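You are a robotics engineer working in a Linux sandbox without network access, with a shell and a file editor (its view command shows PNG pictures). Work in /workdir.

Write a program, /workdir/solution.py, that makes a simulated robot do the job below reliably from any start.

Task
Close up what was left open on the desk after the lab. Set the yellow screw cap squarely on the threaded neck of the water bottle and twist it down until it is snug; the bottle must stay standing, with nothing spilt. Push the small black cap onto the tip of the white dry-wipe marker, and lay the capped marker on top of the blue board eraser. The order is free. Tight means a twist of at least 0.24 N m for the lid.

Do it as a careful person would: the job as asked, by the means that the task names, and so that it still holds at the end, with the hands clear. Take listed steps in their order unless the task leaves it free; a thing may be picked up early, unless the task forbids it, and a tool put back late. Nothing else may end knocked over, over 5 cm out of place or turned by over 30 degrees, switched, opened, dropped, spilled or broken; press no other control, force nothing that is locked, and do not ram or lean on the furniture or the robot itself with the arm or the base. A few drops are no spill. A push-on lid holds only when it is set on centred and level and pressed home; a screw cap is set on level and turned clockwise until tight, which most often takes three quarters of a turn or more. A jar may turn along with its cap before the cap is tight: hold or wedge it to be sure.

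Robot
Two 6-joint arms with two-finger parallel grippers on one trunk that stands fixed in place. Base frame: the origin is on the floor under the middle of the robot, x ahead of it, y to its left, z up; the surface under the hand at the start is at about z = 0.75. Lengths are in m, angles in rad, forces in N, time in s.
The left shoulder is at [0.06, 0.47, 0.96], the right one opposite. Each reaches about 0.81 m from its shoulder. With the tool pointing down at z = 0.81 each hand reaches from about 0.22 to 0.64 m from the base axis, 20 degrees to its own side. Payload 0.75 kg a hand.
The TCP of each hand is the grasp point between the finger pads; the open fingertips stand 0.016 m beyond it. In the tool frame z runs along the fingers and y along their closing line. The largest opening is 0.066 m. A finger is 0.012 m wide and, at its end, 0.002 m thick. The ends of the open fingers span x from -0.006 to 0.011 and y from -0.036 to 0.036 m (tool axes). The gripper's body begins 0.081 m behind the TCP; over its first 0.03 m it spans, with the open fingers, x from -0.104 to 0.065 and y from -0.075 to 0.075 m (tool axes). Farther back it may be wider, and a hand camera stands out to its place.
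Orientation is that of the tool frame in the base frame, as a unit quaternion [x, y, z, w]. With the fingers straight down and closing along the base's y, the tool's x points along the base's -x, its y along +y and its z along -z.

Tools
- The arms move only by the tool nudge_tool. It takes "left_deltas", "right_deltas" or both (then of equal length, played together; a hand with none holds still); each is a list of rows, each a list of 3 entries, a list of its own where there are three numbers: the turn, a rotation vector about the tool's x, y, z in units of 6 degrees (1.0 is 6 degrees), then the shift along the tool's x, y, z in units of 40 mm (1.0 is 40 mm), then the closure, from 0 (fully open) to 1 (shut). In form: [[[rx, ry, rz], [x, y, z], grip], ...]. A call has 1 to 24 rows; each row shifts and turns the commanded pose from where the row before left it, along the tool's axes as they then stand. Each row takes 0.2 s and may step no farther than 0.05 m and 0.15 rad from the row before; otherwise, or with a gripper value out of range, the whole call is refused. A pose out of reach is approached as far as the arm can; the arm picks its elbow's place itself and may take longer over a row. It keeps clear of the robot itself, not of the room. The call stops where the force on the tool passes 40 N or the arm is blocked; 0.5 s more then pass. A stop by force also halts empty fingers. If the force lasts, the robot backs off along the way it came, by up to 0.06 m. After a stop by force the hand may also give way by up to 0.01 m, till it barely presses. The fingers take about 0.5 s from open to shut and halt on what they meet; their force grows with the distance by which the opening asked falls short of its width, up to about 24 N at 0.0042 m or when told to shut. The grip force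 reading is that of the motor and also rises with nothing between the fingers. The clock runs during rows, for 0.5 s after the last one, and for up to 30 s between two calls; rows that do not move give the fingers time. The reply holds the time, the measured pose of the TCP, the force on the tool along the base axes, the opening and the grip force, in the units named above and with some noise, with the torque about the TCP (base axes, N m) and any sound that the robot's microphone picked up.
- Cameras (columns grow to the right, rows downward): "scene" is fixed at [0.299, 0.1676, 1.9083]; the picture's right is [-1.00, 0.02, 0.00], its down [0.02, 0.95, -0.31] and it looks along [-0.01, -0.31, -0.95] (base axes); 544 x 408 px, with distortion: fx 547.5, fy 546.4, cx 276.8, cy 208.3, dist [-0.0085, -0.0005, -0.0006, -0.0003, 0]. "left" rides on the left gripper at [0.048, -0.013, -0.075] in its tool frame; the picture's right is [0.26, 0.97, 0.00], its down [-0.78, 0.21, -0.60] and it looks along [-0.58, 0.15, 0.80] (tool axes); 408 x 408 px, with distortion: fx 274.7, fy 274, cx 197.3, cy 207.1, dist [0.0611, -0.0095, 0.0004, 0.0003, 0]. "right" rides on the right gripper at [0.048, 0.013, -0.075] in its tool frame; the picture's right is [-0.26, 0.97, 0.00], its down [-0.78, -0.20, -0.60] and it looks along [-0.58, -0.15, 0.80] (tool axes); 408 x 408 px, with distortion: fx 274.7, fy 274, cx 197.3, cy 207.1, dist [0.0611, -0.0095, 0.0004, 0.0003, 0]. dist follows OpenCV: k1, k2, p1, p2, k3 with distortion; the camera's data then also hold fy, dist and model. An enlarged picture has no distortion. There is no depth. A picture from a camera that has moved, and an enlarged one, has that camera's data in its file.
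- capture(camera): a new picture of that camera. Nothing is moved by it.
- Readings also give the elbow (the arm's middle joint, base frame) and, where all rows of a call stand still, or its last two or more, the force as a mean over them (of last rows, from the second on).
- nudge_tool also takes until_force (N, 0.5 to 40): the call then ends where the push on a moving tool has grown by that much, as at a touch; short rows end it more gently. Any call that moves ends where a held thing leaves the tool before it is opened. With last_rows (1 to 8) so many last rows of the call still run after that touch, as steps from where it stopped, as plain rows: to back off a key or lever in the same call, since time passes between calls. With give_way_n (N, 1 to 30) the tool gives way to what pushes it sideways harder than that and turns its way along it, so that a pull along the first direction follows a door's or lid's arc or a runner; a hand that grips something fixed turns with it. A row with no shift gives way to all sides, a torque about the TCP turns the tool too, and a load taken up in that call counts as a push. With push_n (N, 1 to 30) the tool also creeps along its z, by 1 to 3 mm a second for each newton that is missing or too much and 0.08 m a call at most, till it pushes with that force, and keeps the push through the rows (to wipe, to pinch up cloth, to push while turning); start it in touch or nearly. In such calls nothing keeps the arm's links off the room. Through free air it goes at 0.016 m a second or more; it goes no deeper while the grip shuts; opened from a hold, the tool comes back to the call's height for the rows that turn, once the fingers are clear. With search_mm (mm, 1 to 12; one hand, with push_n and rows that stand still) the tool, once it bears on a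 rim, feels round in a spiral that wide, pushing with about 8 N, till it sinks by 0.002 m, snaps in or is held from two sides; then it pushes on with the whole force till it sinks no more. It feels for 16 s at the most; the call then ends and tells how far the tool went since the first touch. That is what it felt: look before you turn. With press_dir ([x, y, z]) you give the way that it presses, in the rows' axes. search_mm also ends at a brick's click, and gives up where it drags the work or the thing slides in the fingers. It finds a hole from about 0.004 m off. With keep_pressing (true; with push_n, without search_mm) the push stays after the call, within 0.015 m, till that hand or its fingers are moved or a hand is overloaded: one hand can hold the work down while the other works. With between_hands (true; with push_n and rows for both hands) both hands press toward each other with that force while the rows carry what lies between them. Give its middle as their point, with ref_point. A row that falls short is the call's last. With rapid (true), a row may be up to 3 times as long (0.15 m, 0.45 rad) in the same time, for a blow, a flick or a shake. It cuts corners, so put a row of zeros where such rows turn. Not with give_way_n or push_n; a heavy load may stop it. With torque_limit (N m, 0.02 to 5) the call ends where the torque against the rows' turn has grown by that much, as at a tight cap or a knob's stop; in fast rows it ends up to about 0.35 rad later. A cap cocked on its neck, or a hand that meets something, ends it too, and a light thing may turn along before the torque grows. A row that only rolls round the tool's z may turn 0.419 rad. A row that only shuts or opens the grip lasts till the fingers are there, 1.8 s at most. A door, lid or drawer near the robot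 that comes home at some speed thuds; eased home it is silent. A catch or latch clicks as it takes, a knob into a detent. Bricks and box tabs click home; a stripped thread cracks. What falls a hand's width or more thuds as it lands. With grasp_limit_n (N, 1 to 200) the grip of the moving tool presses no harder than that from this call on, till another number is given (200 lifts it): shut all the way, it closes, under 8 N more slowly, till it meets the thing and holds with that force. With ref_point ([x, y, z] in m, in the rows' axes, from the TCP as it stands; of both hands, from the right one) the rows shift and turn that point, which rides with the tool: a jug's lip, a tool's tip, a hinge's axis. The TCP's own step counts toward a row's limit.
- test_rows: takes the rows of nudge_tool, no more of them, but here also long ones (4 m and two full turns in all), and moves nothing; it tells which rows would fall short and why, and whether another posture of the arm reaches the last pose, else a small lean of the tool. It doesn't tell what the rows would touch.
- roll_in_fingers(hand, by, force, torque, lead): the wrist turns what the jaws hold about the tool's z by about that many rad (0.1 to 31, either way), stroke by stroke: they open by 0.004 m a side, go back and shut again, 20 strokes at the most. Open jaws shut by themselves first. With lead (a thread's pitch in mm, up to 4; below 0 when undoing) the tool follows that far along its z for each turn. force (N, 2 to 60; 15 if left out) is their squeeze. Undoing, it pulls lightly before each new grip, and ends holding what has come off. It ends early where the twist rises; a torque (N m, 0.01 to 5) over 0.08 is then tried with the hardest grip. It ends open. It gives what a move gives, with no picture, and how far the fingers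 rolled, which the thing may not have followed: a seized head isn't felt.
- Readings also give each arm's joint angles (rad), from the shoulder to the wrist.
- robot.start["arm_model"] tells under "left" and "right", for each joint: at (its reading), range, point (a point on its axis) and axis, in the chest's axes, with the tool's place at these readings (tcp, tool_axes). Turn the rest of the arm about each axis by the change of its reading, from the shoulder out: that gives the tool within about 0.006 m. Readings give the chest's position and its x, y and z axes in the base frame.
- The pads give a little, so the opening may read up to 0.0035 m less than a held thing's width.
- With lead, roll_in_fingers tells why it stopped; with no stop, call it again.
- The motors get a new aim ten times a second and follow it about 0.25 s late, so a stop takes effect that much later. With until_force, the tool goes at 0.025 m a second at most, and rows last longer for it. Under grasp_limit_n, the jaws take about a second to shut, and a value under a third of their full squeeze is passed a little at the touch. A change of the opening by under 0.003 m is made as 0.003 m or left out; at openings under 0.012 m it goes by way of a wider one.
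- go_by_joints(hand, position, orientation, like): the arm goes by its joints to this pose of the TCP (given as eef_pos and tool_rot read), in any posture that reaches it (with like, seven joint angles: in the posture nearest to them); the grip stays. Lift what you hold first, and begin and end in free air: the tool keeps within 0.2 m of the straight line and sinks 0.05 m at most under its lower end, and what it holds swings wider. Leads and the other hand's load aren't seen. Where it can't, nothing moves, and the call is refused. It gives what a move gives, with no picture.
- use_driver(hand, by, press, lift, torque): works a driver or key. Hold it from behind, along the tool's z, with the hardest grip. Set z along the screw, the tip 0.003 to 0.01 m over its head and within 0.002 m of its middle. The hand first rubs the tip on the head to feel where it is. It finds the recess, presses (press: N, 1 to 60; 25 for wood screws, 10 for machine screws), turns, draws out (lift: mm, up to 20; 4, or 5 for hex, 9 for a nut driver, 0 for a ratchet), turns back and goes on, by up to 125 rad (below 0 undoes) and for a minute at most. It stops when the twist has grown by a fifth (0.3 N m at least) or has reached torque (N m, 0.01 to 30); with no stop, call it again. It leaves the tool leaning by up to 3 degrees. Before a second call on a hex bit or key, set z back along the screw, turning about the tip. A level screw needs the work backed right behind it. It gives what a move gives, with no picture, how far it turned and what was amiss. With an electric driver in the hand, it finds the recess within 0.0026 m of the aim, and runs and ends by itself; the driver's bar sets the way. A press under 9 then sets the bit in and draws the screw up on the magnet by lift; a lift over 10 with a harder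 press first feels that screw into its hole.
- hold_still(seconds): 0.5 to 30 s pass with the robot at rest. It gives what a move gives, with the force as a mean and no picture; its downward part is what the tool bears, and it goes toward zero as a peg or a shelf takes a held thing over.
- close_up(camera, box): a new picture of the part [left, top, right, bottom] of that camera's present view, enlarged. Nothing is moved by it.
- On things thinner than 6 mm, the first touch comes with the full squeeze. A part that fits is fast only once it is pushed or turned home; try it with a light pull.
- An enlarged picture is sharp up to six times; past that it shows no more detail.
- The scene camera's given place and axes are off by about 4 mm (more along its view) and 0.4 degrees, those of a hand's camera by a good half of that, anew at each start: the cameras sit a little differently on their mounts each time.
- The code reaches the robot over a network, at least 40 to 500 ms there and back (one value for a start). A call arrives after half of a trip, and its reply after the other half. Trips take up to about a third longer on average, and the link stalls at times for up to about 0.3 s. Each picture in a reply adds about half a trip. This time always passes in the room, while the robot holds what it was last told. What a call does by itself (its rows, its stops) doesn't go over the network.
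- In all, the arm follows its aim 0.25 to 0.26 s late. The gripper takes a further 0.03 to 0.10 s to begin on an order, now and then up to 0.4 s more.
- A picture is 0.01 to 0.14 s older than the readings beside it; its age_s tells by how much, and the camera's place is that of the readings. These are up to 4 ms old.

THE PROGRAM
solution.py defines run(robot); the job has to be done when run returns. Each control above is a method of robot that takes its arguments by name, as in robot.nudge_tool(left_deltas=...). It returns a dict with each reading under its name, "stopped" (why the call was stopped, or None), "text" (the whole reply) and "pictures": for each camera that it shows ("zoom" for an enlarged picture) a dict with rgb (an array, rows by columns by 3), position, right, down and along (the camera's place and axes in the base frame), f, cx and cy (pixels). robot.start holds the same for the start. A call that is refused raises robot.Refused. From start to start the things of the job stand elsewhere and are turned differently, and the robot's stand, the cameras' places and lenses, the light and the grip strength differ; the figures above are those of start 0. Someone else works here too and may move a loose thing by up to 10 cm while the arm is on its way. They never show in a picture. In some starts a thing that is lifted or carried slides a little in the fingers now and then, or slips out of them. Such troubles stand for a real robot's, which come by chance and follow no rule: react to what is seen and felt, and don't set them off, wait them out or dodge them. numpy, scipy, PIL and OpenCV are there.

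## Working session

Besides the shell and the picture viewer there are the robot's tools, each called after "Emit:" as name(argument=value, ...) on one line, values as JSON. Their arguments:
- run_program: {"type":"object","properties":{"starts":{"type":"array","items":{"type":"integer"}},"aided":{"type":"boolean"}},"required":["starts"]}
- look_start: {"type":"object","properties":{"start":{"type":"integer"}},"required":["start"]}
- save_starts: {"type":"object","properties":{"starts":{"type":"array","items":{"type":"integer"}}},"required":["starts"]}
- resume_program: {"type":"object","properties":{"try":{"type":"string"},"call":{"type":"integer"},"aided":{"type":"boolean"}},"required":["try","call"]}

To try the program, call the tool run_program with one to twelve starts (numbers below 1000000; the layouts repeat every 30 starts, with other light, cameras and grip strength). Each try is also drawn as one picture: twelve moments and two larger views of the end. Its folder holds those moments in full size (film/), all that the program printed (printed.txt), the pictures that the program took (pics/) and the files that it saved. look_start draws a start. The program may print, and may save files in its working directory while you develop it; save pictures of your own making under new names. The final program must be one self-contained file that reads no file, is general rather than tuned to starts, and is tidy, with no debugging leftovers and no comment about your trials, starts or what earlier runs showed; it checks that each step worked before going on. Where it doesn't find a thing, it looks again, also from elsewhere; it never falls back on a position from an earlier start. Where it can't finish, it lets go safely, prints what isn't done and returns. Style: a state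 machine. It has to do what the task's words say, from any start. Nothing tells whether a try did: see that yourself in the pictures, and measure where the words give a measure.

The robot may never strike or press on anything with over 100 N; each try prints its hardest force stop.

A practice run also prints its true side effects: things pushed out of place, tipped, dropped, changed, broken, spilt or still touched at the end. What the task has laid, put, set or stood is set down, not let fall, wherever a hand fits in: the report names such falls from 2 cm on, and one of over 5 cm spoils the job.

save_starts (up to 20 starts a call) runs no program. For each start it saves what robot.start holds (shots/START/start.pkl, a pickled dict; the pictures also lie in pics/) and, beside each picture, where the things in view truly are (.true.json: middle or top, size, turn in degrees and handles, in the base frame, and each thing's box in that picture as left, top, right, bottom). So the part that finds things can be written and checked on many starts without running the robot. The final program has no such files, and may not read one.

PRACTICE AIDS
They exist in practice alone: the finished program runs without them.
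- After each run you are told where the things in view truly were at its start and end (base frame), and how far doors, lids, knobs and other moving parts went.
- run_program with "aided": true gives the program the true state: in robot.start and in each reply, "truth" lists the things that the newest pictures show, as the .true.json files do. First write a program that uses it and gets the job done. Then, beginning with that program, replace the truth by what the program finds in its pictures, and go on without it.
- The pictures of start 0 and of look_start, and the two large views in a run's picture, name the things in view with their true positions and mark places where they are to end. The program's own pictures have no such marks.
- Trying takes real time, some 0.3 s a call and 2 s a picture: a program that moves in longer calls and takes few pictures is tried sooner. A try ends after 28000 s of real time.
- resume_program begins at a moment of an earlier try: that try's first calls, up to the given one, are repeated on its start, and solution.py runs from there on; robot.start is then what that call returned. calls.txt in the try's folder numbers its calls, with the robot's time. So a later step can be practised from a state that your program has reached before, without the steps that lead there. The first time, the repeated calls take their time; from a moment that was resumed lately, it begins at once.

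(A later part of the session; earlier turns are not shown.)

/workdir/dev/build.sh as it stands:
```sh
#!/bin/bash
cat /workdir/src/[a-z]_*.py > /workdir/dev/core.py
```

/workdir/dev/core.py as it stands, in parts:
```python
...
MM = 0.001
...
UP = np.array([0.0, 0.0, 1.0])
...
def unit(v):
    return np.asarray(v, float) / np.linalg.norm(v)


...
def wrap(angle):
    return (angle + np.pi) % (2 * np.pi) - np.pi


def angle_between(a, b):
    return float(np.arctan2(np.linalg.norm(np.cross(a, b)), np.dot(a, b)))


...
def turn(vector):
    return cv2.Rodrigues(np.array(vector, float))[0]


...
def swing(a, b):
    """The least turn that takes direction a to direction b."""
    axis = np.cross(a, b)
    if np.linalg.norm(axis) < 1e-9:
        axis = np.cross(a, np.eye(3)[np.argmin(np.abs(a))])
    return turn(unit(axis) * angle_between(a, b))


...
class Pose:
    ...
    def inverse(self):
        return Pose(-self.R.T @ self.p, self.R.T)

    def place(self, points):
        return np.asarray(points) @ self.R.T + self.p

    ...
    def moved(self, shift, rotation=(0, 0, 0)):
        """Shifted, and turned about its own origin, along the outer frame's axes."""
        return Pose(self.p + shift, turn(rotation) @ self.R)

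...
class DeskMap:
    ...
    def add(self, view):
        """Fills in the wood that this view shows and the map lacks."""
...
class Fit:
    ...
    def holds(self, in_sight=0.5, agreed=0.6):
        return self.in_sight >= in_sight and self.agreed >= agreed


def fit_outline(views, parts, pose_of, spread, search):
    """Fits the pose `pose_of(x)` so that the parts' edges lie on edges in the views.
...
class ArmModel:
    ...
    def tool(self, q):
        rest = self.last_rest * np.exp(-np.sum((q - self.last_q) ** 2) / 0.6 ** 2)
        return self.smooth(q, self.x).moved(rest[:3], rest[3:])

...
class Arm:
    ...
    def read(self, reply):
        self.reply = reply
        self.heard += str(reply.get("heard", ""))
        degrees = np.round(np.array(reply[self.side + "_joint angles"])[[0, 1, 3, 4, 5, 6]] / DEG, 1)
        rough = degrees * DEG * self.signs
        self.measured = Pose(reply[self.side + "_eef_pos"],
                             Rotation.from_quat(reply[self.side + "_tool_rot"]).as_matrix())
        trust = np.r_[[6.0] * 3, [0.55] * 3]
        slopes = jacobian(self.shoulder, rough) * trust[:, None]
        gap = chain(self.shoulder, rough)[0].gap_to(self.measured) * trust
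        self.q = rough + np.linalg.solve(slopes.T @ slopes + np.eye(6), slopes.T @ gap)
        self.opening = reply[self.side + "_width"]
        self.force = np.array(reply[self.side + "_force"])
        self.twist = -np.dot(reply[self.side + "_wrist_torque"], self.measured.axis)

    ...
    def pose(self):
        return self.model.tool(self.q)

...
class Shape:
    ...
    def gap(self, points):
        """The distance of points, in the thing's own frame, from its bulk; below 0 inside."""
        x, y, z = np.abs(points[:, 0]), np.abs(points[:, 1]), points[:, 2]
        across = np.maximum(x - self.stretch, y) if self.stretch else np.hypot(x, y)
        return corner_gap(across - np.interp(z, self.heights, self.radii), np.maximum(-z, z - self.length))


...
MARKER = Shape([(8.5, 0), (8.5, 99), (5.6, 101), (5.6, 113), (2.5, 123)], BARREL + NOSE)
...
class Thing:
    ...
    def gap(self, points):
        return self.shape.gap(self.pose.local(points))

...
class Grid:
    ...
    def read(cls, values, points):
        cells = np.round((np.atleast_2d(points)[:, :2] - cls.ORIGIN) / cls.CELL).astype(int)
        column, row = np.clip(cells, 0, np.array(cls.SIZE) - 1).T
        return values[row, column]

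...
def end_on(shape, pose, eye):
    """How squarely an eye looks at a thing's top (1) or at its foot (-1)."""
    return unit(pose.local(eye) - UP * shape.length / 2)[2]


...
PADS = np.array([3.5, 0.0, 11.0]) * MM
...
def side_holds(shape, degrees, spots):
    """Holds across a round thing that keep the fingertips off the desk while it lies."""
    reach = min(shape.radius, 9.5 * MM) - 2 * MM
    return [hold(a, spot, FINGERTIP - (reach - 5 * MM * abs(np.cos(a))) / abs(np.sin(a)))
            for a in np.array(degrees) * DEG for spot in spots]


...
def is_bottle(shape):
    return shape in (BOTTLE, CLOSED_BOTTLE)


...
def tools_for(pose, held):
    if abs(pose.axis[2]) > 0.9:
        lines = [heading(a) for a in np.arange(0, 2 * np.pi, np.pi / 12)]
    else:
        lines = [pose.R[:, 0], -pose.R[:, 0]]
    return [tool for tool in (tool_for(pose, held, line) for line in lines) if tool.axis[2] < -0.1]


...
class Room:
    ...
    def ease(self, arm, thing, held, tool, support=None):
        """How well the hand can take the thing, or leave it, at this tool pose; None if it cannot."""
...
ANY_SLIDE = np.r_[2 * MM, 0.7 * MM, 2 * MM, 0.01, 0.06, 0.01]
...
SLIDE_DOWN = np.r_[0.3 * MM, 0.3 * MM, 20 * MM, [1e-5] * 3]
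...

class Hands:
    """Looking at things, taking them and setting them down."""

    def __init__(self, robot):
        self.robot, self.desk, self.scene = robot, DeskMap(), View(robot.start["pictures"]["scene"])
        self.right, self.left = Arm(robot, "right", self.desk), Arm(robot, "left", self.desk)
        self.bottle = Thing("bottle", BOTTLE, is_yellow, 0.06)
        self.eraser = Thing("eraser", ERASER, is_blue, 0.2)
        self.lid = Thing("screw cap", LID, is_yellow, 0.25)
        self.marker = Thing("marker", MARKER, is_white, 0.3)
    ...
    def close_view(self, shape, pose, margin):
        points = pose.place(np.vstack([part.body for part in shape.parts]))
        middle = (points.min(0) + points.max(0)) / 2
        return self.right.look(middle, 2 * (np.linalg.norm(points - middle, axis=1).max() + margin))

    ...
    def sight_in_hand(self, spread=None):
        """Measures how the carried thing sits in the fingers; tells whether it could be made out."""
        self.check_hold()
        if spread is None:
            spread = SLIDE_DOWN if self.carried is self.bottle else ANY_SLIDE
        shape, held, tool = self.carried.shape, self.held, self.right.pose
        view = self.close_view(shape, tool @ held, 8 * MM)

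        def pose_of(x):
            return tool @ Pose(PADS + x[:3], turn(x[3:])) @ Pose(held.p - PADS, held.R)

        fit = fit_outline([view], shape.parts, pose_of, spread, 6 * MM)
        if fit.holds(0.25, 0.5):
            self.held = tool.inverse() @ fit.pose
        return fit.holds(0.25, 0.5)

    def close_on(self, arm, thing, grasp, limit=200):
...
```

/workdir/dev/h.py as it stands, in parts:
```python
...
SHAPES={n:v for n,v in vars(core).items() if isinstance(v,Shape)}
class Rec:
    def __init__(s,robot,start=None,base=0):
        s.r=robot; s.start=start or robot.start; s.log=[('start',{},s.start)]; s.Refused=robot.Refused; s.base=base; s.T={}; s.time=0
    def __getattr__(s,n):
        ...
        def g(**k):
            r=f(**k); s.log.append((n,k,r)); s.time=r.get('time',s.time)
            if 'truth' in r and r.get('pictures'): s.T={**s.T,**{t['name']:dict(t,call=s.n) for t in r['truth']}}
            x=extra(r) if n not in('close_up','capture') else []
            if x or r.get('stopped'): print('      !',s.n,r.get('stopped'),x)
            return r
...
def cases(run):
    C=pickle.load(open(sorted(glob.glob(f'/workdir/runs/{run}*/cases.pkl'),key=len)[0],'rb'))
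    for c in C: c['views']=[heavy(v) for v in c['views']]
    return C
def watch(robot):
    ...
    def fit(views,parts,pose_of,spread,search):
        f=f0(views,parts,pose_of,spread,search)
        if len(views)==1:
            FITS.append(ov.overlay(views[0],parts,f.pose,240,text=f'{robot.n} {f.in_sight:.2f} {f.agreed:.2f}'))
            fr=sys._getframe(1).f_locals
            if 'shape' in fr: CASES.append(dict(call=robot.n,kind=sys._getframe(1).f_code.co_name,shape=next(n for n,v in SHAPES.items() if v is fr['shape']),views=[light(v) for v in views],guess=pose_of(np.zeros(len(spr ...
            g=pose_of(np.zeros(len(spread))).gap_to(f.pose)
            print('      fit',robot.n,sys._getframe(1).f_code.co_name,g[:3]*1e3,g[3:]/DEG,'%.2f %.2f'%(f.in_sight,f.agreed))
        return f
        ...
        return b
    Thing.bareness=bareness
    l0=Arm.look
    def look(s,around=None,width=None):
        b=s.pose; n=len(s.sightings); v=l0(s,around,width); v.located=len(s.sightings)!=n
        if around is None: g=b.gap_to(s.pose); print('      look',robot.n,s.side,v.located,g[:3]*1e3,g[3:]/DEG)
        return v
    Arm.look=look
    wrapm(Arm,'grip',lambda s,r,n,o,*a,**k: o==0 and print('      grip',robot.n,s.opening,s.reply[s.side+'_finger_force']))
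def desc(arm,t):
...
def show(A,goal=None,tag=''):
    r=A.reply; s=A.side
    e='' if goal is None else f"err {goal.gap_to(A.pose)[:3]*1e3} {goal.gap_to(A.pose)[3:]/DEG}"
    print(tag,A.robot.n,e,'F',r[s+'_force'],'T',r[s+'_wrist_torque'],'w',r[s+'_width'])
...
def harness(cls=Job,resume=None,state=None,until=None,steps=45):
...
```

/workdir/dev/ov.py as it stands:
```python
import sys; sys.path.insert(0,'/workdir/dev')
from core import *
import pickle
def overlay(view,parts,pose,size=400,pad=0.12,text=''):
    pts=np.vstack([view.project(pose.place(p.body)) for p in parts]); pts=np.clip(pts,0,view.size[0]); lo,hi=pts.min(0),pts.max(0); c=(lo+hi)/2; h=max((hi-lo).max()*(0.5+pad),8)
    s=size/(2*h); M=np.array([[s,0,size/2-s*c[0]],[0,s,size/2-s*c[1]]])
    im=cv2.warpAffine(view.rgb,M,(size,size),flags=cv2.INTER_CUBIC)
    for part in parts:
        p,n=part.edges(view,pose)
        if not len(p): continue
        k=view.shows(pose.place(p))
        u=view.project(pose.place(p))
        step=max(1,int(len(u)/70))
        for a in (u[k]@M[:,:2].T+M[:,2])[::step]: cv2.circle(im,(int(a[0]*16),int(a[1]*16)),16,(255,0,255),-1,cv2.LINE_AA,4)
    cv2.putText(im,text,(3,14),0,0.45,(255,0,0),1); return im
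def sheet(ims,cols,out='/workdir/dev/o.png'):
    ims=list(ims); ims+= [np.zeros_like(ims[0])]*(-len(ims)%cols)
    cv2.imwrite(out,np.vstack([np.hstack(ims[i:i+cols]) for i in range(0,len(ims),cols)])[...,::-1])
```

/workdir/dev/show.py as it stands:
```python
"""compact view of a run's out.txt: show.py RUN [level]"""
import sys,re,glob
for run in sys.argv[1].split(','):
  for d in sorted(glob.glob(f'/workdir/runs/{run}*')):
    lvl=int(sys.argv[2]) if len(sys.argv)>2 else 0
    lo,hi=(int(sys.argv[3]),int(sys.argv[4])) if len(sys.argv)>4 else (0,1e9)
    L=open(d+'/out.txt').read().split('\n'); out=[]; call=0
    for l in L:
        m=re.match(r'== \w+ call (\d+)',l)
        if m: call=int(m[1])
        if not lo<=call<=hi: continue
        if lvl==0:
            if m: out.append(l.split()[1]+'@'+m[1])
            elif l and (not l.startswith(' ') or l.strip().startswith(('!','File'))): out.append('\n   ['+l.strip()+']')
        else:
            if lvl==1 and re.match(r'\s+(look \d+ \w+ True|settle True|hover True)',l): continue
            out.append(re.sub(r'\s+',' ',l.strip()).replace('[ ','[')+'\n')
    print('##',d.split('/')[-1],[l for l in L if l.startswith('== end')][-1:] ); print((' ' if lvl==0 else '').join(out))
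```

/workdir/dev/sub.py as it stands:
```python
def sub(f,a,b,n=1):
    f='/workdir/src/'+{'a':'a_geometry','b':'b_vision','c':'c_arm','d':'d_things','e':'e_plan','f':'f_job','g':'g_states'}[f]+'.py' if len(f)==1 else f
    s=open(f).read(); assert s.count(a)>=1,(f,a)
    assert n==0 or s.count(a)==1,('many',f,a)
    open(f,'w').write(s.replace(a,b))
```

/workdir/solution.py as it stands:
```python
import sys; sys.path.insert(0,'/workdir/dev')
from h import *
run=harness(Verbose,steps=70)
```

```bash
cd /workdir; python dev/show.py 029_start0 1 150 186 | cut -c1-200; python dev/show.py 029_start14 1 199 242 | cut -c1-200; grep bare runs/029_*/out.txt
```

```text
## 029_start0 ['== end call 495 t 729.4 real 978']
== recover call 173 t 267.3 real 349
== survey call 173 t 267.3 real 349
platform 0.17432147834854328
found bottle [310.17 -367.71 856.5 ] tilt 0.0 az 0
found eraser [282.21 -228.32 764. ] tilt 0.0 az 0
found screw cap [233.96 -313.74 756.5 ] tilt 0.0 az 0
found marker [278.16 -215.22 786.5 ] tilt 90.0 az 99
found marker cap None
fit 185 fit_resting [0.14 0.27 0. ] [0. 0. 0.] 1.00 0.96
== shift_bottle call 185 t 300.3 real 383
fit 192 fit_resting [-0.19 0.68 0. ] [0. 0. -0.] 1.00 0.99
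fit 196 fit_resting [0.19 -0. 0. ] [0. 0. 0.] 1.00 0.88
settle False in 12 209 err [2.46 0.78 0.16] [0.04 -0.16 -0.16] F [3.7, -0.9, 1.1] T [0.15, -0.18, 0.02] w 0.0457
grip 210 0.0267 24.2
fit 211 sight_in_hand [-1.03 -0.27 0. ] [0. -0. 0.] 0.62 0.90
in hand True moved [1.03 0.28 0. ] [-0. -0. -0.] middle [309.36 -367.69 856.5 ] tilt 0.1 az 120
truth bottle [0.316, -0.366, 0.857] yaw -38.0 tilt 0 [0.75, 0.963]
fit 213 sight_in_hand [0.05 -0.01 -0.34] [0. 0. 0.] 0.63 0.92
in hand True moved [-0.04 -0.03 0.34] [-0. 0. -0.] middle [309.23 -366.67 863.02] tilt 0.3 az -130
truth bottle [0.316, -0.365, 0.863] yaw -39.0 tilt 1 [0.757, 0.97]
fit 214 sight_in_hand [0.04 -0. -0.11] [0. 0. 0.] 0.63 0.90
in hand True moved [-0.04 -0.02 0.11] [-0. 0. -0.] middle [309.28 -366.68 862.91] tilt 0.3 az -130
truth bottle [0.316, -0.365, 0.864] yaw -39.0 tilt 1 [0.757, 0.971]
fit 216 sight_in_hand [0.04 0.01 -0.15] [0. 0. -0.] 0.63 0.92
in hand True moved [-0.04 -0.02 0.15] [-0. 0. 0.] middle [317.11 -360.41 862.75] tilt 0.3 az -120
truth bottle [0.324, -0.358, 0.863] yaw -39.0 tilt 1 [0.756, 0.97]
fit 218 sight_in_hand [0.04 0.01 -0.13] [0. 0. 0.] 0.63 0.90
in hand True moved [-0.04 -0.02 0.13] [-0. 0. -0.] middle [328.1 -354.24 862.16] tilt 0.3 az -126
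truth bottle [0.335, -0.352, 0.863] yaw -41.0 tilt 1 [0.756, 0.97]
fit 220 sight_in_hand [0.04 -0. -0.14] [0. 0. 0.] 0.64 0.86
in hand True moved [-0.04 -0.02 0.14] [-0. 0. -0.] middle [338.72 -347.99 863.91] tilt 0.5 az -142
truth bottle [0.346, -0.346, 0.865] yaw -42.0 tilt 1 [0.758, 0.972]
fit 222 sight_in_hand [0.04 -0. -0.08] [0. 0. 0.] 0.64 0.93
in hand True moved [-0.03 -0.02 0.08] [-0. 0. -0.] middle [348.23 -341.31 863.93] tilt 0.7 az -143
truth bottle [0.355, -0.34, 0.865] yaw -44.0 tilt 1 [0.758, 0.972]
fit 224 sight_in_hand [0.05 -0.01 -0.12] [0. 0. 0.] 0.64 0.94
in hand True moved [-0.04 -0.03 0.12] [-0. 0. -0.] middle [358.31 -334.76 864.06] tilt 0.7 az -144
truth bottle [0.365, -0.333, 0.865] yaw -45.0 tilt 1 [0.758, 0.972]
fit 226 sight_in_hand [0.05 -0.01 -0.14] [0. 0. 0.] 0.64 0.93
in hand True moved [-0.04 -0.02 0.14] [-0. 0. -0.] middle [369.05 -329.35 864.05] tilt 0.8 az -147
truth bottle [0.376, -0.328, 0.865] yaw -47.0 tilt 1 [0.758, 0.972]
fit 228 sight_in_hand [0.04 -0. -0.12] [0. 0. 0.] 0.64 0.96
in hand True moved [-0.04 -0.02 0.12] [-0. 0. -0.] middle [378.3 -323.21 864.22] tilt 0.8 az -152
truth bottle [0.385, -0.322, 0.865] yaw -48.0 tilt 1 [0.758, 0.972]
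fit 230 sight_in_hand [0.04 0. -0.1 ] [0. 0. 0.] 0.64 1.00
in hand True moved [-0.03 -0.01 0.1 ] [-0. 0. -0.] middle [388.53 -316.65 864.86] tilt 0.8 az -154
truth bottle [0.395, -0.315, 0.866] yaw -50.0 tilt 1 [0.759, 0.973]
fit 232 sight_in_hand [0.03 0.01 -0.02] [0. 0. -0.] 0.64 0.99
in hand True moved [-0.03 0. 0.02] [-0. 0. 0.] middle [389.23 -318.12 864.84] tilt 0.7 az -152
truth bottle [0.396, -0.317, 0.866] yaw -47.0 tilt 1 [0.759, 0.973]
fit 234 sight_in_hand [0.02 0.02 -0.03] [0. 0. -0.] 0.64 0.95
in hand True moved [-0.03 0. 0.03] [-0. 0. 0.] middle [390.02 -319.67 865.1 ] tilt 0.7 az -152
truth bottle [0.397, -0.318, 0.867] yaw -45.0 tilt 1 [0.759, 0.974]
fit 236 sight_in_hand [0.03 -0. -0.06] [0. 0. 0.] 0.64 0.97
in hand True moved [-0.02 -0.01 0.06] [-0. -0. -0.] middle [390.09 -320.35 865.57] tilt 0.6 az -149
truth bottle [0.397, -0.319, 0.867] yaw -43.0 tilt 1 [0.76, 0.974]
fit 238 sight_in_hand [0.03 -0. -0.08] [0. 0. 0.] 0.64 0.97
in hand True moved [-0.02 -0.01 0.08] [-0. -0. -0.] middle [390.22 -322.02 865.96] tilt 0.5 az -137
truth bottle [0.397, -0.321, 0.867] yaw -40.0 tilt 1 [0.76, 0.974]
fit 240 sight_in_hand [0.02 0.01 -0.01] [0. 0. -0.] 0.64 0.97
in hand True moved [-0.02 -0. 0.01] [-0. -0. 0.] middle [390.5 -324.04 865.89] tilt 0.5 az -136
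truth bottle [0.397, -0.323, 0.867] yaw -37.0 tilt 1 [0.76, 0.974]
fit 242 sight_in_hand [0.02 -0.01 -0.01] [0. 0. 0.] 0.64 0.96
in hand True moved [-0.01 -0.02 0.01] [-0. -0. -0.] middle [391.02 -325.48 865.78] tilt 0.6 az -138
truth bottle [0.397, -0.324, 0.867] yaw -35.0 tilt 1 [0.76, 0.974]
fit 244 sight_in_hand [0.02 0. 0. ] [0. 0. 0.] 0.64 0.96
in hand True moved [-0.01 -0.01 0. ] [-0. -0. -0.] middle [390.76 -314.7 864.98] tilt 0.5 az -145
truth bottle [0.397, -0.313, 0.866] yaw -35.0 tilt 1 [0.76, 0.973]
fit 246 sight_in_hand [0.02 0. -0.05] [0. -0. 0.] 0.64 0.97
in hand True moved [-0.01 -0.01 0.05] [-0. -0. -0.] middle [389.59 -302.47 865.08] tilt 0.4 az -155
truth bottle [0.396, -0.301, 0.867] yaw -36.0 tilt 1 [0.76, 0.973]
fit 248 sight_in_hand [0.01 0. -0.02] [0. 0. -0.] 0.64 0.95
in hand True moved [-0.01 -0.01 0.02] [-0. -0. 0.] middle [388.71 -291.2 864.68] tilt 0.5 az -133
truth bottle [0.395, -0.29, 0.866] yaw -36.0 tilt 1 [0.76, 0.973]
fit 250 sight_in_hand [0.01 0.01 -0.07] [0. 0. -0.] 0.64 0.96
in hand True moved [-0.01 -0. 0.07] [-0. -0. 0.] middle [388.26 -278.91 865.13] tilt 0.6 az -134
truth bottle [0.395, -0.278, 0.867] yaw -36.0 tilt 1 [0.76, 0.974]
fit 252 sight_in_hand [0.02 -0. -0.02] [0. 0. 0.] 0.64 0.97
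in hand True moved [-0.01 -0.01 0.02] [-0. -0. -0.] middle [387.91 -267.23 864.96] tilt 0.6 az -135
truth bottle [0.394, -0.266, 0.867] yaw -36.0 tilt 1 [0.76, 0.974]
fit 254 sight_in_hand [0.01 0. -0.02] [0. 0. -0.] 0.64 0.96
in hand True moved [-0.01 -0.01 0.02] [-0. -0. 0.] middle [387.12 -256.84 865.44] tilt 0.5 az -156
truth bottle [0.394, -0.255, 0.867] yaw -37.0 tilt 1 [0.76, 0.974]
fit 256 sight_in_hand [0.01 0.01 -0.07] [-0. -0. -0.] 0.64 0.96
in hand True moved [-0.01 0. 0.07] [0. -0. 0.] middle [385.82 -245.17 865.27] tilt 0.5 az -144
truth bottle [0.393, -0.244, 0.867] yaw -36.0 tilt 1 [0.76, 0.974]
fit 258 sight_in_hand [0.01 0.01 -0.03] [0. 0. -0.] 0.64 0.94
in hand True moved [-0.01 -0. 0.03] [-0. -0. 0.] middle [386.84 -233.39 865.47] tilt 0.6 az -146
truth bottle [0.393, -0.232, 0.867] yaw -37.0 tilt 1 [0.76, 0.974]
fit 260 sight_in_hand [0.01 0. -0.03] [0. 0. -0.] 0.64 0.97
in hand True moved [-0.01 -0.01 0.03] [-0. -0. 0.] middle [385.35 -221.44 865.43] tilt 0.5 az -105
truth bottle [0.392, -0.22, 0.867] yaw -37.0 tilt 1 [0.76, 0.974]
fit 262 sight_in_hand [0.01 0.01 -0.01] [-0. -0. -0.] 0.63 0.99
in hand True moved [-0.01 0. 0.01] [0. -0. 0.] middle [385. -212.02 865.35] tilt 0.3 az 170
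truth bottle [0.391, -0.211, 0.867] yaw -37.0 tilt 0 [0.76, 0.974]
fit 264 sight_in_hand [0.01 0. -0.03] [0. -0. -0.] 0.63 0.97
in hand True moved [-0.01 -0. 0.03] [-0. -0. 0.] middle [385.39 -199.73 864.6 ] tilt 0.4 az -178
truth bottle [0.392, -0.199, 0.866] yaw -37.0 tilt 0 [0.76, 0.973]
fit 266 sight_in_hand [0.01 -0. -0.01] [0. -0. -0.] 0.63 0.97
in hand True moved [-0.01 -0.01 0.01] [-0. -0. 0.] middle [384.37 -188.4 864.81] tilt 0.5 az 179
truth bottle [0.391, -0.187, 0.867] yaw -38.0 tilt 0 [0.76, 0.974]
fit 268 sight_in_hand [0.01 0.01 -0.04] [-0. -0. -0.] 0.63 0.97
in hand True moved [-0.01 0. 0.04] [0. -0. 0.] middle [382.95 -176.37 865.33] tilt 0.2 az -109
truth bottle [0.39, -0.175, 0.867] yaw -38.0 tilt 0 [0.76, 0.974]
fit 270 sight_in_hand [0. -0. 0.02] [0. -0. -0.] 0.64 0.97
in hand True moved [-0. -0. -0.02] [0. -0. 0.] middle [382.8 -165.06 865.18] tilt 0.5 az -120
truth bottle [0.389, -0.164, 0.867] yaw -38.0 tilt 1 [0.76, 0.974]
fit 272 sight_in_hand [0. 0.01 -0.03] [-0. -0. -0.] 0.63 0.97
in hand True moved [-0.01 0. 0.03] [0. -0. 0.] middle [382.31 -154.28 865.63] tilt 0.4 az -124
truth bottle [0.389, -0.153, 0.867] yaw -38.0 tilt 0 [0.76, 0.974]
fit 274 sight_in_hand [0.01 -0.01 -0.01] [0. -0. -0.] 0.64 0.97
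in hand True moved [-0. -0.01 0.01] [-0. -0. 0.] middle [382.12 -142.23 865.25] tilt 0.4 az -122
truth bottle [0.389, -0.141, 0.867] yaw -38.0 tilt 0 [0.76, 0.974]
fit 278 sight_in_hand [0.01 -0. -0.02] [0. -0. -0.] 0.64 0.95
in hand True moved [-0. -0. 0.02] [0. -0. 0.] middle [382.11 -142.6 865.49] tilt 0.4 az -179
truth bottle [0.389, -0.142, 0.867] yaw -38.0 tilt 0 [0.761, 0.974]
truth bottle [0.385, -0.145, 0.856] yaw -38.0 tilt 0 [0.75, 0.963]
believed [377.26 -147.51 856.5 ]
fit 288 fit_resting [0.31 0.89 0. ] [0. 0. 0.] 1.00 0.86

## 029_start14 ['== end call 523 t 755.0 real 977']
== shift_bottle call 199 t 299.2 real 376
fit 204 fit_resting [0.5 0.64 0. ] [0. 0. -0.] 1.00 0.98
fit 208 fit_resting [0.11 -0.06 0. ] [0. 0. -0.] 1.00 0.96
grip 212 0.0268 29.4
fit 213 sight_in_hand [-0.54 0.07 0. ] [0. -0. -0.] 0.54 0.91
in hand True moved [0.43 0.33 0. ] [-0. -0. 0.] middle [465.74 -326.73 856.5 ] tilt 0.0 az -60
truth bottle [0.458, -0.33, 0.857] yaw -97.0 tilt 0 [0.75, 0.963]
fit 215 sight_in_hand [0.02 -0.03 -0.29] [0. 0. 0.] 0.54 0.90
in hand True moved [-0.01 -0.03 0.29] [-0. -0. -0.] middle [463.9 -328.04 862.7 ] tilt 0.4 az 31
truth bottle [0.457, -0.331, 0.863] yaw -97.0 tilt 0 [0.757, 0.97]
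fit 216 sight_in_hand [0.03 -0.01 -0.12] [0. 0. 0.] 0.54 0.93
in hand True moved [-0.02 -0.02 0.12] [-0. -0. -0.] middle [463.93 -328.05 862.58] tilt 0.4 az 31
truth bottle [0.457, -0.331, 0.864] yaw -97.0 tilt 0 [0.757, 0.97]
fit 218 sight_in_hand [0.01 -0.01 -4.81] [-0. -0. -0.] 0.62 0.22
in hand False moved [0. 0. 0.] [0. 0. 0.] middle [460.97 -318.32 868.96] tilt 0.3 az 134
truth bottle [0.453, -0.322, 0.857] yaw -98.0 tilt 0 [0.75, 0.964]
shift_bottle: the bottle slides in the fingers
== recover call 218 t 325.5 real 405
fit 221 sight_in_hand [-0.01 0.01 1.11] [-0. 0. 0.] 0.52 0.15
in hand False moved [0. 0. 0.] [0. 0. 0.] middle [463.65 -318.32 868.83] tilt 0.7 az 176
truth bottle [0.454, -0.322, 0.857] yaw -98.0 tilt 0 [0.75, 0.963]
hover False in 12 233 err [1.05 0.3 12.44] [0.43 -1.66 0.14] F [-4.0, -0.3, 10.4] T [0.17, -0.04, 0.09] w 0.0256
truth bottle [0.454, -0.322, 0.856] yaw -98.0 tilt 0 [0.75, 0.963]
believed [468.29 -316.67 856.5 ]
== survey call 239 t 357.8 real 449
platform 0.18921203980650136
found bottle [461.11 -319.44 856.5 ] tilt 0.0 az 0
found eraser [274.48 -192.84 764. ] tilt 0.0 az 0
found screw cap [248.23 -307.67 756.5 ] tilt 0.0 az 0
found marker [289.44 -191.53 786.5 ] tilt 90.0 az 3
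found marker cap None
fit 251 fit_resting [0.68 0.02 0. ] [0. 0. 0.] 1.00 0.98

runs/029_start0/out.txt:      bare 334 eraser 0.17 hand
runs/029_start0/out.txt:      bare 338 eraser 0.25 hand
runs/029_start14/out.txt:      bare 377 eraser 0.17 hand
```

```bash
cd /workdir/dev; cat > t_c.py <<'E'
from h import *
# usage: t_c.py RUN:call,call ...
ims=[]
for a in sys.argv[1:]:
    run,calls=a.split(':'); calls=[int(c) for c in calls.split(',')]
    for c in cases(run):
        if c['call'] in calls and c['shape']:
            v=c['views'][0]; sh=SHAPES[c['shape']]; f=c['fit']
            ims.append(ov.overlay(v,sh.parts,f.pose,380,.3,f"{run} {c['call']} {f.in_sight:.2f} {f.agreed:.2f}"))
ov.sheet(ims,min(4,len(ims)))
E
grep -n -B12 "lay_on_eraser: the" ../runs/029_start0/out.txt | cut -c1-170; python t_c.py 029_start14:216,218,221 029_start0:173
```

```text
94-      truth marker [0.517, -0.191, 0.856] yaw 56.0 tilt 0 [0.795, 0.917] 
95-      look 156 right True [-0.52  0.08 -0.08] [-0.06 -0.04  0.03]
96-      fit 157 fit_resting [-2.68  0.65  0.  ] [0.   0.   0.43] 0.81 0.61
97-      look 160 right True [ 0.13  0.17 -0.11] [-0.07  0.03 -0.06]
98-      fit 161 sight_in_hand [-0.1   0.91  0.17] [0.93 0.14 0.17] 0.36 0.61
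99-      in hand True moved [-0.01 -0.12 -1.55] [-0.09  0.94 -0.12] middle [ 278.5  -207.96  835.91] tilt 88.7 az 99
100-      truth marker [0.287, -0.214, 0.833] yaw 8.0 tilt 91 [0.821, 0.846] 
101-      hover True in 4 165 err [1.76 2.48 4.44] [ 0.82 -0.68  0.01] F [-2.1, -4.2, -1.7] T [0.37, -0.15, 0.14] w 0.0158
102-      truth marker [0.286, -0.218, 0.787] yaw 9.0 tilt 89 [0.774, 0.799] 
103-      believed [ 277.73 -212.21  786.5 ]
104-      look 172 right True [-0.11  0.42  0.03] [ 0.04 -0.06 -0.04]
105-      fit 173 fit_resting [ 0.93 -4.21  0.  ] [0.   0.   0.18] 0.63 0.42
106:lay_on_eraser: the marker is not where it was
```

View /workdir/dev/o.png

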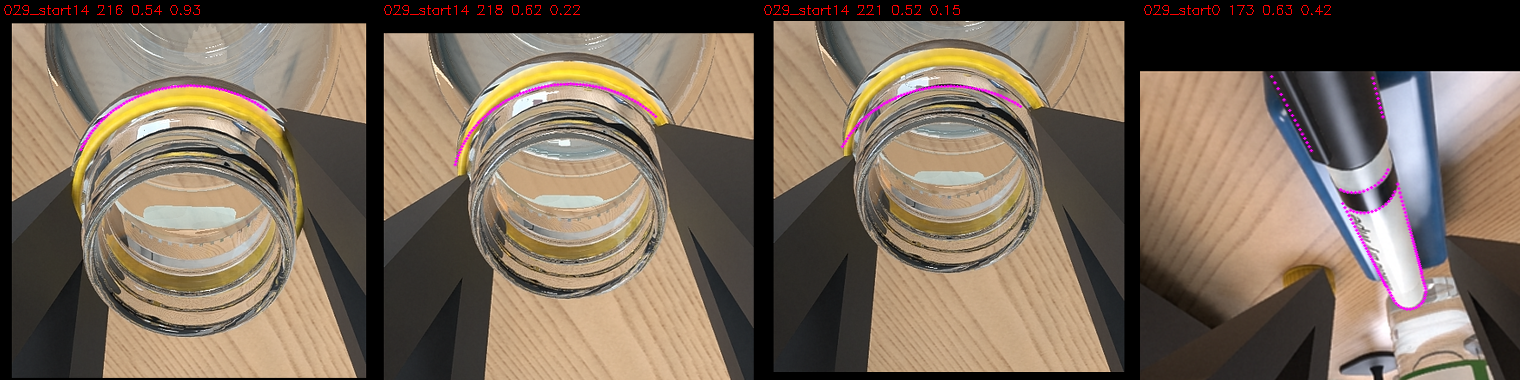

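```bash
cd /workdir/dev; python - <<'E'
from sub import sub
sub('f','''        shape, held, tool = self.carried.shape, self.held, self.right.pose
        view = self.close_view(shape, tool @ held, 8 * MM)

        def pose_of(x):
            return tool @ Pose(PADS + x[:3], turn(x[3:])) @ Pose(held.p - PADS, held.R)

        fit = fit_outline([view], shape.parts, pose_of, spread, 6 * MM)
        if fit.holds(0.25, 0.5):
            self.held = tool.inverse() @ fit.pose
        return fit.holds(0.25, 0.5)
''','''        shape, tool = self.carried.shape, self.right.pose
        view = self.close_view(shape, tool @ self.held, 10 * MM)
        for slide in (0, 5 * MM, 10 * MM, 15 * MM):
            guess = tool.inverse() @ (tool @ self.held).moved(-slide * UP)
            fit = fit_in_hand(view, shape, tool, guess, spread)
            if fit.holds(0.25, 0.7 if slide else 0.5):
                self.held = tool.inverse() @ fit.pose
                return True
        return False
''')
sub('f','''class Hands:
''','''def fit_in_hand(view, shape, tool, held, spread):
    """Fits a thing that may have shifted between the pads and turned about them."""
    def pose_of(x):
        return tool @ Pose(PADS + x[:3], turn(x[3:])) @ Pose(held.p - PADS, held.R)

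    return fit_outline([view], shape.parts, pose_of, spread, 6 * MM)


class Hands:
''')
E
bash build.sh; cat > t_i.py <<'E'
from h import *
for run in sys.argv[1:]:
  n=0
  for c in cases(run):
    if c['kind'] in('sight_in_hand','fit_in_hand'):
        n+=1
        if c['fit'].holds(.25,.5): continue
        sh=SHAPES[c['shape']]; tool=c['tool']; out=[]
        for s in (0,5,10,15):
            g=tool.inverse()@c['guess'].moved(-s*MM*UP)
            f=fit_in_hand(c['views'][0],sh,tool,g,SLIDE_DOWN if is_bottle(sh) else ANY_SLIDE)
            out.append('%.2f/%.2f dz %.1f'%(f.in_sight,f.agreed,(f.pose.p-c['guess'].p)[2]*1e3))
        print(run,c['call'],c['shape'],out)
E
python t_i.py 029_start14 029_start0 026_start0 026_start1 026_start4 026_start6 026_start10 026_start21 028_start2 028_start3 028_start6 027_start14
```

```text
029_start14 218 BOTTLE ['0.62/0.22 dz -4.8', '0.76/0.91 dz -13.3', '0.76/0.91 dz -13.3', '0.76/0.90 dz -13.3']
029_start14 221 BOTTLE ['0.52/0.15 dz 1.1', '0.76/0.91 dz -13.3', '0.76/0.91 dz -13.2', '0.76/0.91 dz -13.0']
027_start14 135 LID ['0.71/0.37 dz -0.3', '0.72/0.42 dz -1.4', '0.00/0.00 dz -9.1', '0.00/0.00 dz -15.0']
```

```bash
cd /workdir; cat dev/build.sh; cat src/a_geometry.py; awk 'length>120' dev/core.py | wc -l; python -m pyflakes dev/core.py 2>&1 | head
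```

```text
#!/bin/bash
cat /workdir/src/[a-z]_*.py > /workdir/dev/core.py
import copy
from collections import namedtuple
from contextlib import contextmanager, suppress
from functools import lru_cache

import cv2
import numpy as np
from scipy.optimize import least_squares
from scipy.spatial import cKDTree
from scipy.spatial.transform import Rotation

MM = 0.001
DEG = np.pi / 180
DESK_Z = 0.75
UP = np.array([0.0, 0.0, 1.0])


class Setback(Exception):
    """A step did not work; the state machine looks again and decides anew."""


# ------------------------------------------------------------------ geometry

def unit(v):
    return np.asarray(v, float) / np.linalg.norm(v)


def flat(v):
    return np.array([v[0], v[1], 0.0])


def heading(angle):
    return np.array([np.cos(angle), np.sin(angle), 0.0])


def azimuth(v):
    return float(np.arctan2(v[1], v[0]))


def wrap(angle):
    return (angle + np.pi) % (2 * np.pi) - np.pi


def angle_between(a, b):
    return float(np.arctan2(np.linalg.norm(np.cross(a, b)), np.dot(a, b)))


def rot_x(a):
    c, s = np.cos(a), np.sin(a)
    return np.array([[1, 0, 0], [0, c, -s], [0, s, c]])


def rot_y(a):
    c, s = np.cos(a), np.sin(a)
    return np.array([[c, 0, s], [0, 1, 0], [-s, 0, c]])


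def rot_z(a):
    c, s = np.cos(a), np.sin(a)
    return np.array([[c, -s, 0], [s, c, 0], [0, 0, 1]])


def turn(vector):
    return cv2.Rodrigues(np.array(vector, float))[0]


def turn_of(matrix):
    return Rotation.from_matrix(matrix).as_rotvec()


def swing(a, b):
    """The least turn that takes direction a to direction b."""
    axis = np.cross(a, b)
    if np.linalg.norm(axis) < 1e-9:
        axis = np.cross(a, np.eye(3)[np.argmin(np.abs(a))])
    return turn(unit(axis) * angle_between(a, b))


def pointing(yaw, lean=0.0, roll=0.0):
    """Tool axes: fingers down, the camera looking toward `yaw`, then leant that way and rolled."""
    return rot_z(yaw) @ rot_y(-lean) @ np.diag([-1.0, 1.0, -1.0]) @ rot_z(roll)


def frame(z, y):
    """Axes with this z, and a y as near to the given one as can be."""
    x = unit(np.cross(y, z))
    return np.array([x, np.cross(unit(z), x), unit(z)]).T


def lever(offset):
    """Turns a small shift and turn at one point into those at another point so far off."""
    return np.block([[np.eye(3), np.cross(offset, np.eye(3))], [np.zeros((3, 3)), np.eye(3)]])


class Pose:
    def __init__(self, p=(0, 0, 0), R=np.eye(3)):
        self.p, self.R = np.array(p, float), np.array(R, float)

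    def __matmul__(self, other):
        return Pose(self.p + self.R @ other.p, self.R @ other.R)

    def inverse(self):
        return Pose(-self.R.T @ self.p, self.R.T)

    def place(self, points):
        return np.asarray(points) @ self.R.T + self.p

    def local(self, points):
        return (np.asarray(points) - self.p) @ self.R

    def moved(self, shift, rotation=(0, 0, 0)):
        """Shifted, and turned about its own origin, along the outer frame's axes."""
        return Pose(self.p + shift, turn(rotation) @ self.R)

    def gap_to(self, other):
        return np.r_[other.p - self.p, turn_of(other.R @ self.R.T)]

    def toward(self, other, share):
        gap = self.gap_to(other) * share
        return self.moved(gap[:3], gap[3:])

    @property
    def axis(self):
        return self.R[:, 2]


# ---------------------------------------------------------------- kinematics

UPPER_ARM = np.array([0.05955, 0.0, 0.3])
FOREARM, HAND = 0.3, 0.1998
JOINT_LOW = np.array([-3.05, -1.81, 0.04, -3.05, -1.83, -3.05])
JOINT_HIGH = np.array([3.05, 1.22, 3.10, 3.05, 2.19, 3.05])


def chain(shoulder, q):
    """The tool's pose, and a point on each joint's axis with that axis."""
    upper = rot_z(q[0]) @ rot_y(q[1])
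    elbow = shoulder + upper @ UPPER_ARM
    fore = upper @ rot_y(q[2] - np.pi / 2)
    wrist = elbow + FOREARM * fore[:, 0]
    hand = fore @ rot_x(q[3]) @ rot_y(q[4])
    tool = Pose(wrist + HAND * hand[:, 0], hand @ rot_x(q[5]) @ rot_y(np.pi / 2))
    points = np.array([shoulder, shoulder, elbow, wrist, wrist, wrist])
    axes = np.array([UP, upper[:, 1], upper[:, 1], fore[:, 0], hand[:, 1], hand[:, 0]])
    return tool, points, axes


def jacobian(shoulder, q):
    tool, points, axes = chain(shoulder, q)
    return np.hstack([np.cross(axes, tool.p - points), axes]).T


def joints_for(shoulder, tool):
    """Joint angles (elbow up, wrist bent forward) for a tool pose, or None where it is out of reach."""
    w = tool.p - HAND * tool.axis - shoulder
    upper, bend = np.linalg.norm(UPPER_ARM), np.arctan2(UPPER_ARM[0], UPPER_ARM[2])
    cosine = (w @ w - upper ** 2 - FOREARM ** 2) / (2 * upper * FOREARM)
    if abs(cosine) >= 1:
        return None
    elbow = np.arccos(cosine)
    lift = np.arctan2(np.hypot(w[0], w[1]), w[2]) - np.arctan2(
        FOREARM * np.sin(elbow), upper + FOREARM * cosine)
    arm = [azimuth(w), lift - bend, elbow + bend]
    m = (rot_z(arm[0]) @ rot_y(lift + elbow - np.pi / 2)).T @ tool.R @ rot_y(-np.pi / 2)
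    return np.array(arm + [np.arctan2(m[1, 0], -m[2, 0]), np.arccos(np.clip(m[0, 0], -1, 1)),
                           np.arctan2(m[0, 1], m[0, 2])])


4
python3.13: No module named pyflakes
```

```bash
cd /workdir; cat > src/header.txt <<'E'
"""Caps the marker and lays it on the eraser, and screws the cap onto the water bottle.

The desk's wood grain is mapped with the scene camera and tells each hand camera where it truly is.
Things are found by colour and measured by fitting their outlines. The right hand stands the marker
up, sets its cap on, presses it home and lays the marker on the eraser. It then brings the bottle
within reach of the left hand, which steadies it while the screw cap is turned tight, and carries it back.

`Job` is the state machine. A step that fails raises `Setback`; the hands then let go safely, all
things are looked for anew, and the next step is chosen from what is seen.
"""
E
cat > dev/final.sh <<'E'
#!/bin/bash
bash /workdir/dev/build.sh; (cat /workdir/src/header.txt; echo; cat /workdir/dev/core.py) > /workdir/solution.py
E
cat > dev/devsol.sh <<'E'
#!/bin/bash
bash /workdir/dev/build.sh; printf "import sys; sys.path.insert(0,'/workdir/dev')\nfrom h import *\nrun=harness(Verbose,steps=90)\n" > /workdir/solution.py
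E
cat > dev/lint.py <<'E'
import ast,re,collections,glob
s=open('/workdir/dev/core.py').read(); t=ast.parse(s)
words=collections.Counter(re.findall(r'[A-Za-z_]\w*',re.sub(r'""".*?"""','',s,flags=re.S)))
names=set()
for n in ast.walk(t):
    if isinstance(n,(ast.FunctionDef,ast.ClassDef)): names.add(n.name)
    elif isinstance(n,ast.Name) and isinstance(n.ctx,ast.Store): names.add(n.id)
    elif isinstance(n,ast.Attribute) and isinstance(n.ctx,ast.Store): names.add(n.attr)
    elif isinstance(n,ast.alias): names.add(n.asname or n.name)
print('once:',sorted(n for n in names if words[n]==1))
stores=collections.Counter(n.attr for n in ast.walk(t) if isinstance(n,ast.Attribute) and isinstance(n.ctx,ast.Store))
loads={n.attr for n in ast.walk(t) if isinstance(n,ast.Attribute) and isinstance(n.ctx,ast.Load)}
print('never read:',[a for a in stores if a not in loads])
for f in ast.walk(t):
    if isinstance(f,ast.FunctionDef):
        st={n.id for n in ast.walk(f) if isinstance(n,ast.Name) and isinstance(n.ctx,ast.Store)}|{a.arg for a in f.args.args}
        ld={n.id for n in ast.walk(f) if isinstance(n,ast.Name) and isinstance(n.ctx,ast.Load)}
        if st-ld-{'_','self','cls'}: print(f.name,st-ld-{'_','self','cls'})
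for f in sorted(glob.glob('/workdir/src/*')):
    for i,l in enumerate(open(f)):
        if len(l)>121: print(f[13:],i+1,l.rstrip())
E
python dev/lint.py
```

```text
once: ['__matmul__', 'force', 'suppress', 'swing', 'wrap']
never read: ['reply', 'force']
is_yellow {'wood'}
is_blue {'wood'}
c_arm.py 259             step = np.linalg.solve(slopes.T @ slopes + 0.01 ** 2 * np.eye(6), slopes.T @ np.r_[weight @ gap, 0.07 * gap[2]])
f_job.py 191             stops = [stop for stop in stops if abs(end_on(thing.shape, thing.pose, (stop @ self.right.camera).p)) > 0.48]
f_job.py 293             tools = [tool for tool in tools_for(goal, self.held) if self.room.ease(arm, thing, self.held, tool) is not None]
g_states.py 10                          side_holds(MARKER, (-135, -130, -125), (0.046,)), side_holds(MARKER, (125, 130, 135), (0.058,)))
```

```bash
cd /workdir/dev; python - <<'E'
from sub import sub
sub('a','contextmanager, suppress','contextmanager')
sub('a','''def wrap(angle):
    return (angle + np.pi) % (2 * np.pi) - np.pi


''','')
sub('a','''def swing(a, b):
    """The least turn that takes direction a to direction b."""
    axis = np.cross(a, b)
    if np.linalg.norm(axis) < 1e-9:
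        axis = np.cross(a, np.eye(3)[np.argmin(np.abs(a))])
    return turn(unit(axis) * angle_between(a, b))


''','')
sub('a','''def angle_between(a, b):
    return float(np.arctan2(np.linalg.norm(np.cross(a, b)), np.dot(a, b)))


''','')
sub('h.py','''SHAPES=''','''def angle_between(a, b): return float(np.arctan2(np.linalg.norm(np.cross(a, b)), np.dot(a, b)))
SHAPES=''')
sub('h.py','''    r=A.reply; s=A.side''','''    r=A.robot.last; s=A.side''')
sub('h.py','''s.reply[s.side+'_finger_force']''','''robot.last[s.side+'_finger_force']''')
sub('h.py','''s.T={}; s.time=0''','''s.T={}; s.time=0; s.last=s.start''')
sub('h.py','''            if 'truth' in r and''','''            if 'right_force' in r: s.last=r
            if 'truth' in r and''')
sub('c','''        self.reply = reply
''','')
sub('c','''        self.force = np.array(reply[self.side + "_force"])
''','')
sub('c','''            step = np.linalg.solve(slopes.T @ slopes + 0.01 ** 2 * np.eye(6), slopes.T @ np.r_[weight @ gap, 0.07 * gap[2]])
''','''            wanted = np.r_[weight @ gap, 0.07 * gap[2]]
            step = np.linalg.solve(slopes.T @ slopes + 0.01 ** 2 * np.eye(6), slopes.T @ wanted)
''')
sub('f','''            stops = [stop for stop in stops if abs(end_on(thing.shape, thing.pose, (stop @ self.right.camera).p)) > 0.48]''','''            stops = [stop for stop in stops
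                     if abs(end_on(thing.shape, thing.pose, stop.place(self.right.camera.p))) > 0.48]''')
sub('f','''            tools = [tool for tool in tools_for(goal, self.held) if self.room.ease(arm, thing, self.held, tool) is not None]''','''            tools = [tool for tool in tools_for(goal, self.held)
                     if self.room.ease(arm, thing, self.held, tool) is not None]''')
sub('g','''(0.046,)), side_holds(MARKER, (125, 130, 135), (0.058,)))''','''(0.046,)),
                         side_holds(MARKER, (125, 130, 135), (0.058,)))''')
sub('h.py',"if 'shape' in fr: CASES","if 'shape' in fr and len(CASES)<400: CASES")
E
grep -n "angle_between" ../src/*; bash final.sh; python lint.py; cd ..; python -c "import solution"; wc solution.py
```

```text
once: ['__matmul__']
never read: []
is_yellow {'wood'}
is_blue {'wood'}
  2234  12071 104413 solution.py
```

Emit:
run_program(starts=[102,103])

```text
start 102: the program ran to its end; ended at 564 s after 509 calls; force stops 0; side effects: none; picture: runs/030_start102/film.png
truly, at the start (base frame, m): dry-wipe marker middle [0.541, -0.073, 0.758], turned -45.0 degrees; board eraser middle [0.412, -0.213, 0.764], turned -55.0 degrees; water bottle middle [0.325, -0.288, 0.856], turned -4.0 degrees; microphone mute key middle [0.264, -0.539, 0.925], slid to -0.0 (shut 0.0, open 0.002); microphone head middle [0.264, -0.539, 0.87], turned to -0.0 degrees (shut 0.0, open 35.0); lid middle [0.241, -0.311, 0.756], turned -45.0 degrees; monitor screen middle [0.565, -0.657, 1.033], turned to -0.0 degrees (shut 0.0, open 15.0)
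truly, at the end (base frame, m): dry-wipe marker middle [0.404, -0.207, 0.787], turned 35.0 degrees; board eraser middle [0.412, -0.214, 0.764], turned -55.0 degrees; water bottle middle [0.326, -0.291, 0.856], turned -8.0 degrees; lid middle [0.326, -0.291, 0.96], turned 72.0 degrees; microphone mute key middle [0.264, -0.539, 0.925], slid to -0.0 (shut 0.0, open 0.002); microphone head middle [0.264, -0.539, 0.87], turned to -0.0 degrees (shut 0.0, open 35.0); marker cap middle [0.373, -0.161, 0.787], turned 35.0 degrees; kit leaflet middle [0.386, -0.442, 0.751], its own corners [[0.296, -0.453, 0.75], [0.366, -0.531, 0.751], [0.476, -0.432, 0.75], [0.406, -0.354, 0.75]], 100% lying open; desk microphone middle [0.264, -0.539, 0.8], turned -45.0 degrees; phone home key middle [0.504, -0.433, 0.761], slid to -0.0 (shut 0.0, open 0.002); monitor screen middle [0.565, -0.657, 1.033], turned to -0.0 degrees (shut 0.0, open 15.0)
truly, parts that move: microphone mute key slides from 0 (shut) to 2 (open) mm: -0 at the start, -0 to -0 on the way, -0 at the end; microphone head turns from 0 (shut) to 35 (open) degrees: -0 at the start, -0 to -0 on the way, -0 at the end; monitor screen turns from 0 (shut) to 15 (open) degrees: -0 at the start, -0 to -0 on the way, -0 at the end; phone home key slides from 0 (shut) to 2 (open) mm: -0 at the start, -0 to -0 on the way, -0 at the end; top left desk drawer slides from 0 (shut) to 400 (open) mm: 0 at the start, 0 to 0 on the way, 0 at the end; middle left desk drawer slides from 0 (shut) to 400 (open) mm: 0 at the start, 0 to 0 on the way, 0 at the end

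start 103: the program ran to its end; ended at 499 s after 434 calls; force stops 0; side effects: none; picture: runs/030_start103/film.png
truly, at the start (base frame, m): dry-wipe marker middle [0.541, -0.073, 0.758], turned -45.0 degrees; board eraser middle [0.446, -0.262, 0.764], turned -37.0 degrees; water bottle middle [0.284, -0.24, 0.856], turned 57.0 degrees; microphone mute key middle [0.264, -0.54, 0.925], slid to -0.0 (shut 0.0, open 0.002); microphone head middle [0.264, -0.54, 0.87], turned to -0.0 degrees (shut 0.0, open 35.0); lid middle [0.24, -0.311, 0.756], turned -45.0 degrees; monitor screen middle [0.565, -0.657, 1.033], turned to -0.0 degrees (shut 0.0, open 15.0); kit leaflet middle [0.386, -0.443, 0.751], its own corners [[0.296, -0.453, 0.75], [0.366, -0.531, 0.751], [0.476, -0.432, 0.75], [0.406, -0.354, 0.75]], 100% lying open; desk microphone middle [0.264, -0.54, 0.8], turned -45.0 degrees
truly, at the end (base frame, m): dry-wipe marker middle [0.436, -0.262, 0.787], turned -127.0 degrees; board eraser middle [0.446, -0.263, 0.764], turned -37.0 degrees; water bottle middle [0.285, -0.24, 0.856], turned 56.0 degrees; lid middle [0.285, -0.24, 0.96], turned 80.0 degrees; microphone mute key middle [0.264, -0.54, 0.925], slid to -0.0 (shut 0.0, open 0.002); microphone head middle [0.264, -0.54, 0.87], turned to -0.0 degrees (shut 0.0, open 35.0); marker cap middle [0.393, -0.227, 0.788], turned 53.0 degrees; kit leaflet middle [0.386, -0.443, 0.751], its own corners [[0.296, -0.453, 0.75], [0.366, -0.531, 0.751], [0.476, -0.432, 0.75], [0.406, -0.354, 0.75]], 100% lying open; desk microphone middle [0.264, -0.54, 0.8], turned -45.0 degrees; phone home key middle [0.503, -0.433, 0.761], slid to -0.0 (shut 0.0, open 0.002)
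truly, parts that move: microphone mute key slides from 0 (shut) to 2 (open) mm: -0 at the start, -0 to -0 on the way, -0 at the end; microphone head turns from 0 (shut) to 35 (open) degrees: -0 at the start, -0 to -0 on the way, -0 at the end; monitor screen turns from 0 (shut) to 15 (open) degrees: -0 at the start, -0 to -0 on the way, -0 at the end; phone home key slides from 0 (shut) to 2 (open) mm: -0 at the start, -0 to -0 on the way, -0 at the end; top right desk drawer slides from 0 (shut) to 400 (open) mm: 0 at the start, 0 to 0 on the way, 0 at the end; top left desk drawer slides from 0 (shut) to 400 (open) mm: 0 at the start, 0 to 0 on the way, 0 at the end; middle left desk drawer slides from 0 (shut) to 400 (open) mm: 0 at the start, 0 to 0 on the way, 0 at the end; middle right desk drawer slides from 0 (shut) to 400 (open) mm: 0 at the start, 0 to 0 on the way, 0 at the end
```

```bash
cd /workdir; cat runs/030_start10*/printed.txt; cp solution.py dev/final_030.py; tail -3 runs/030_start102/calls.txt | cut -c1-200; grep -c . runs/030_start102/calls.txt
```

```text
507 554.0 s nudge_tool
508 554.1 s close_up
509 563.5 s nudge_tool
509
```

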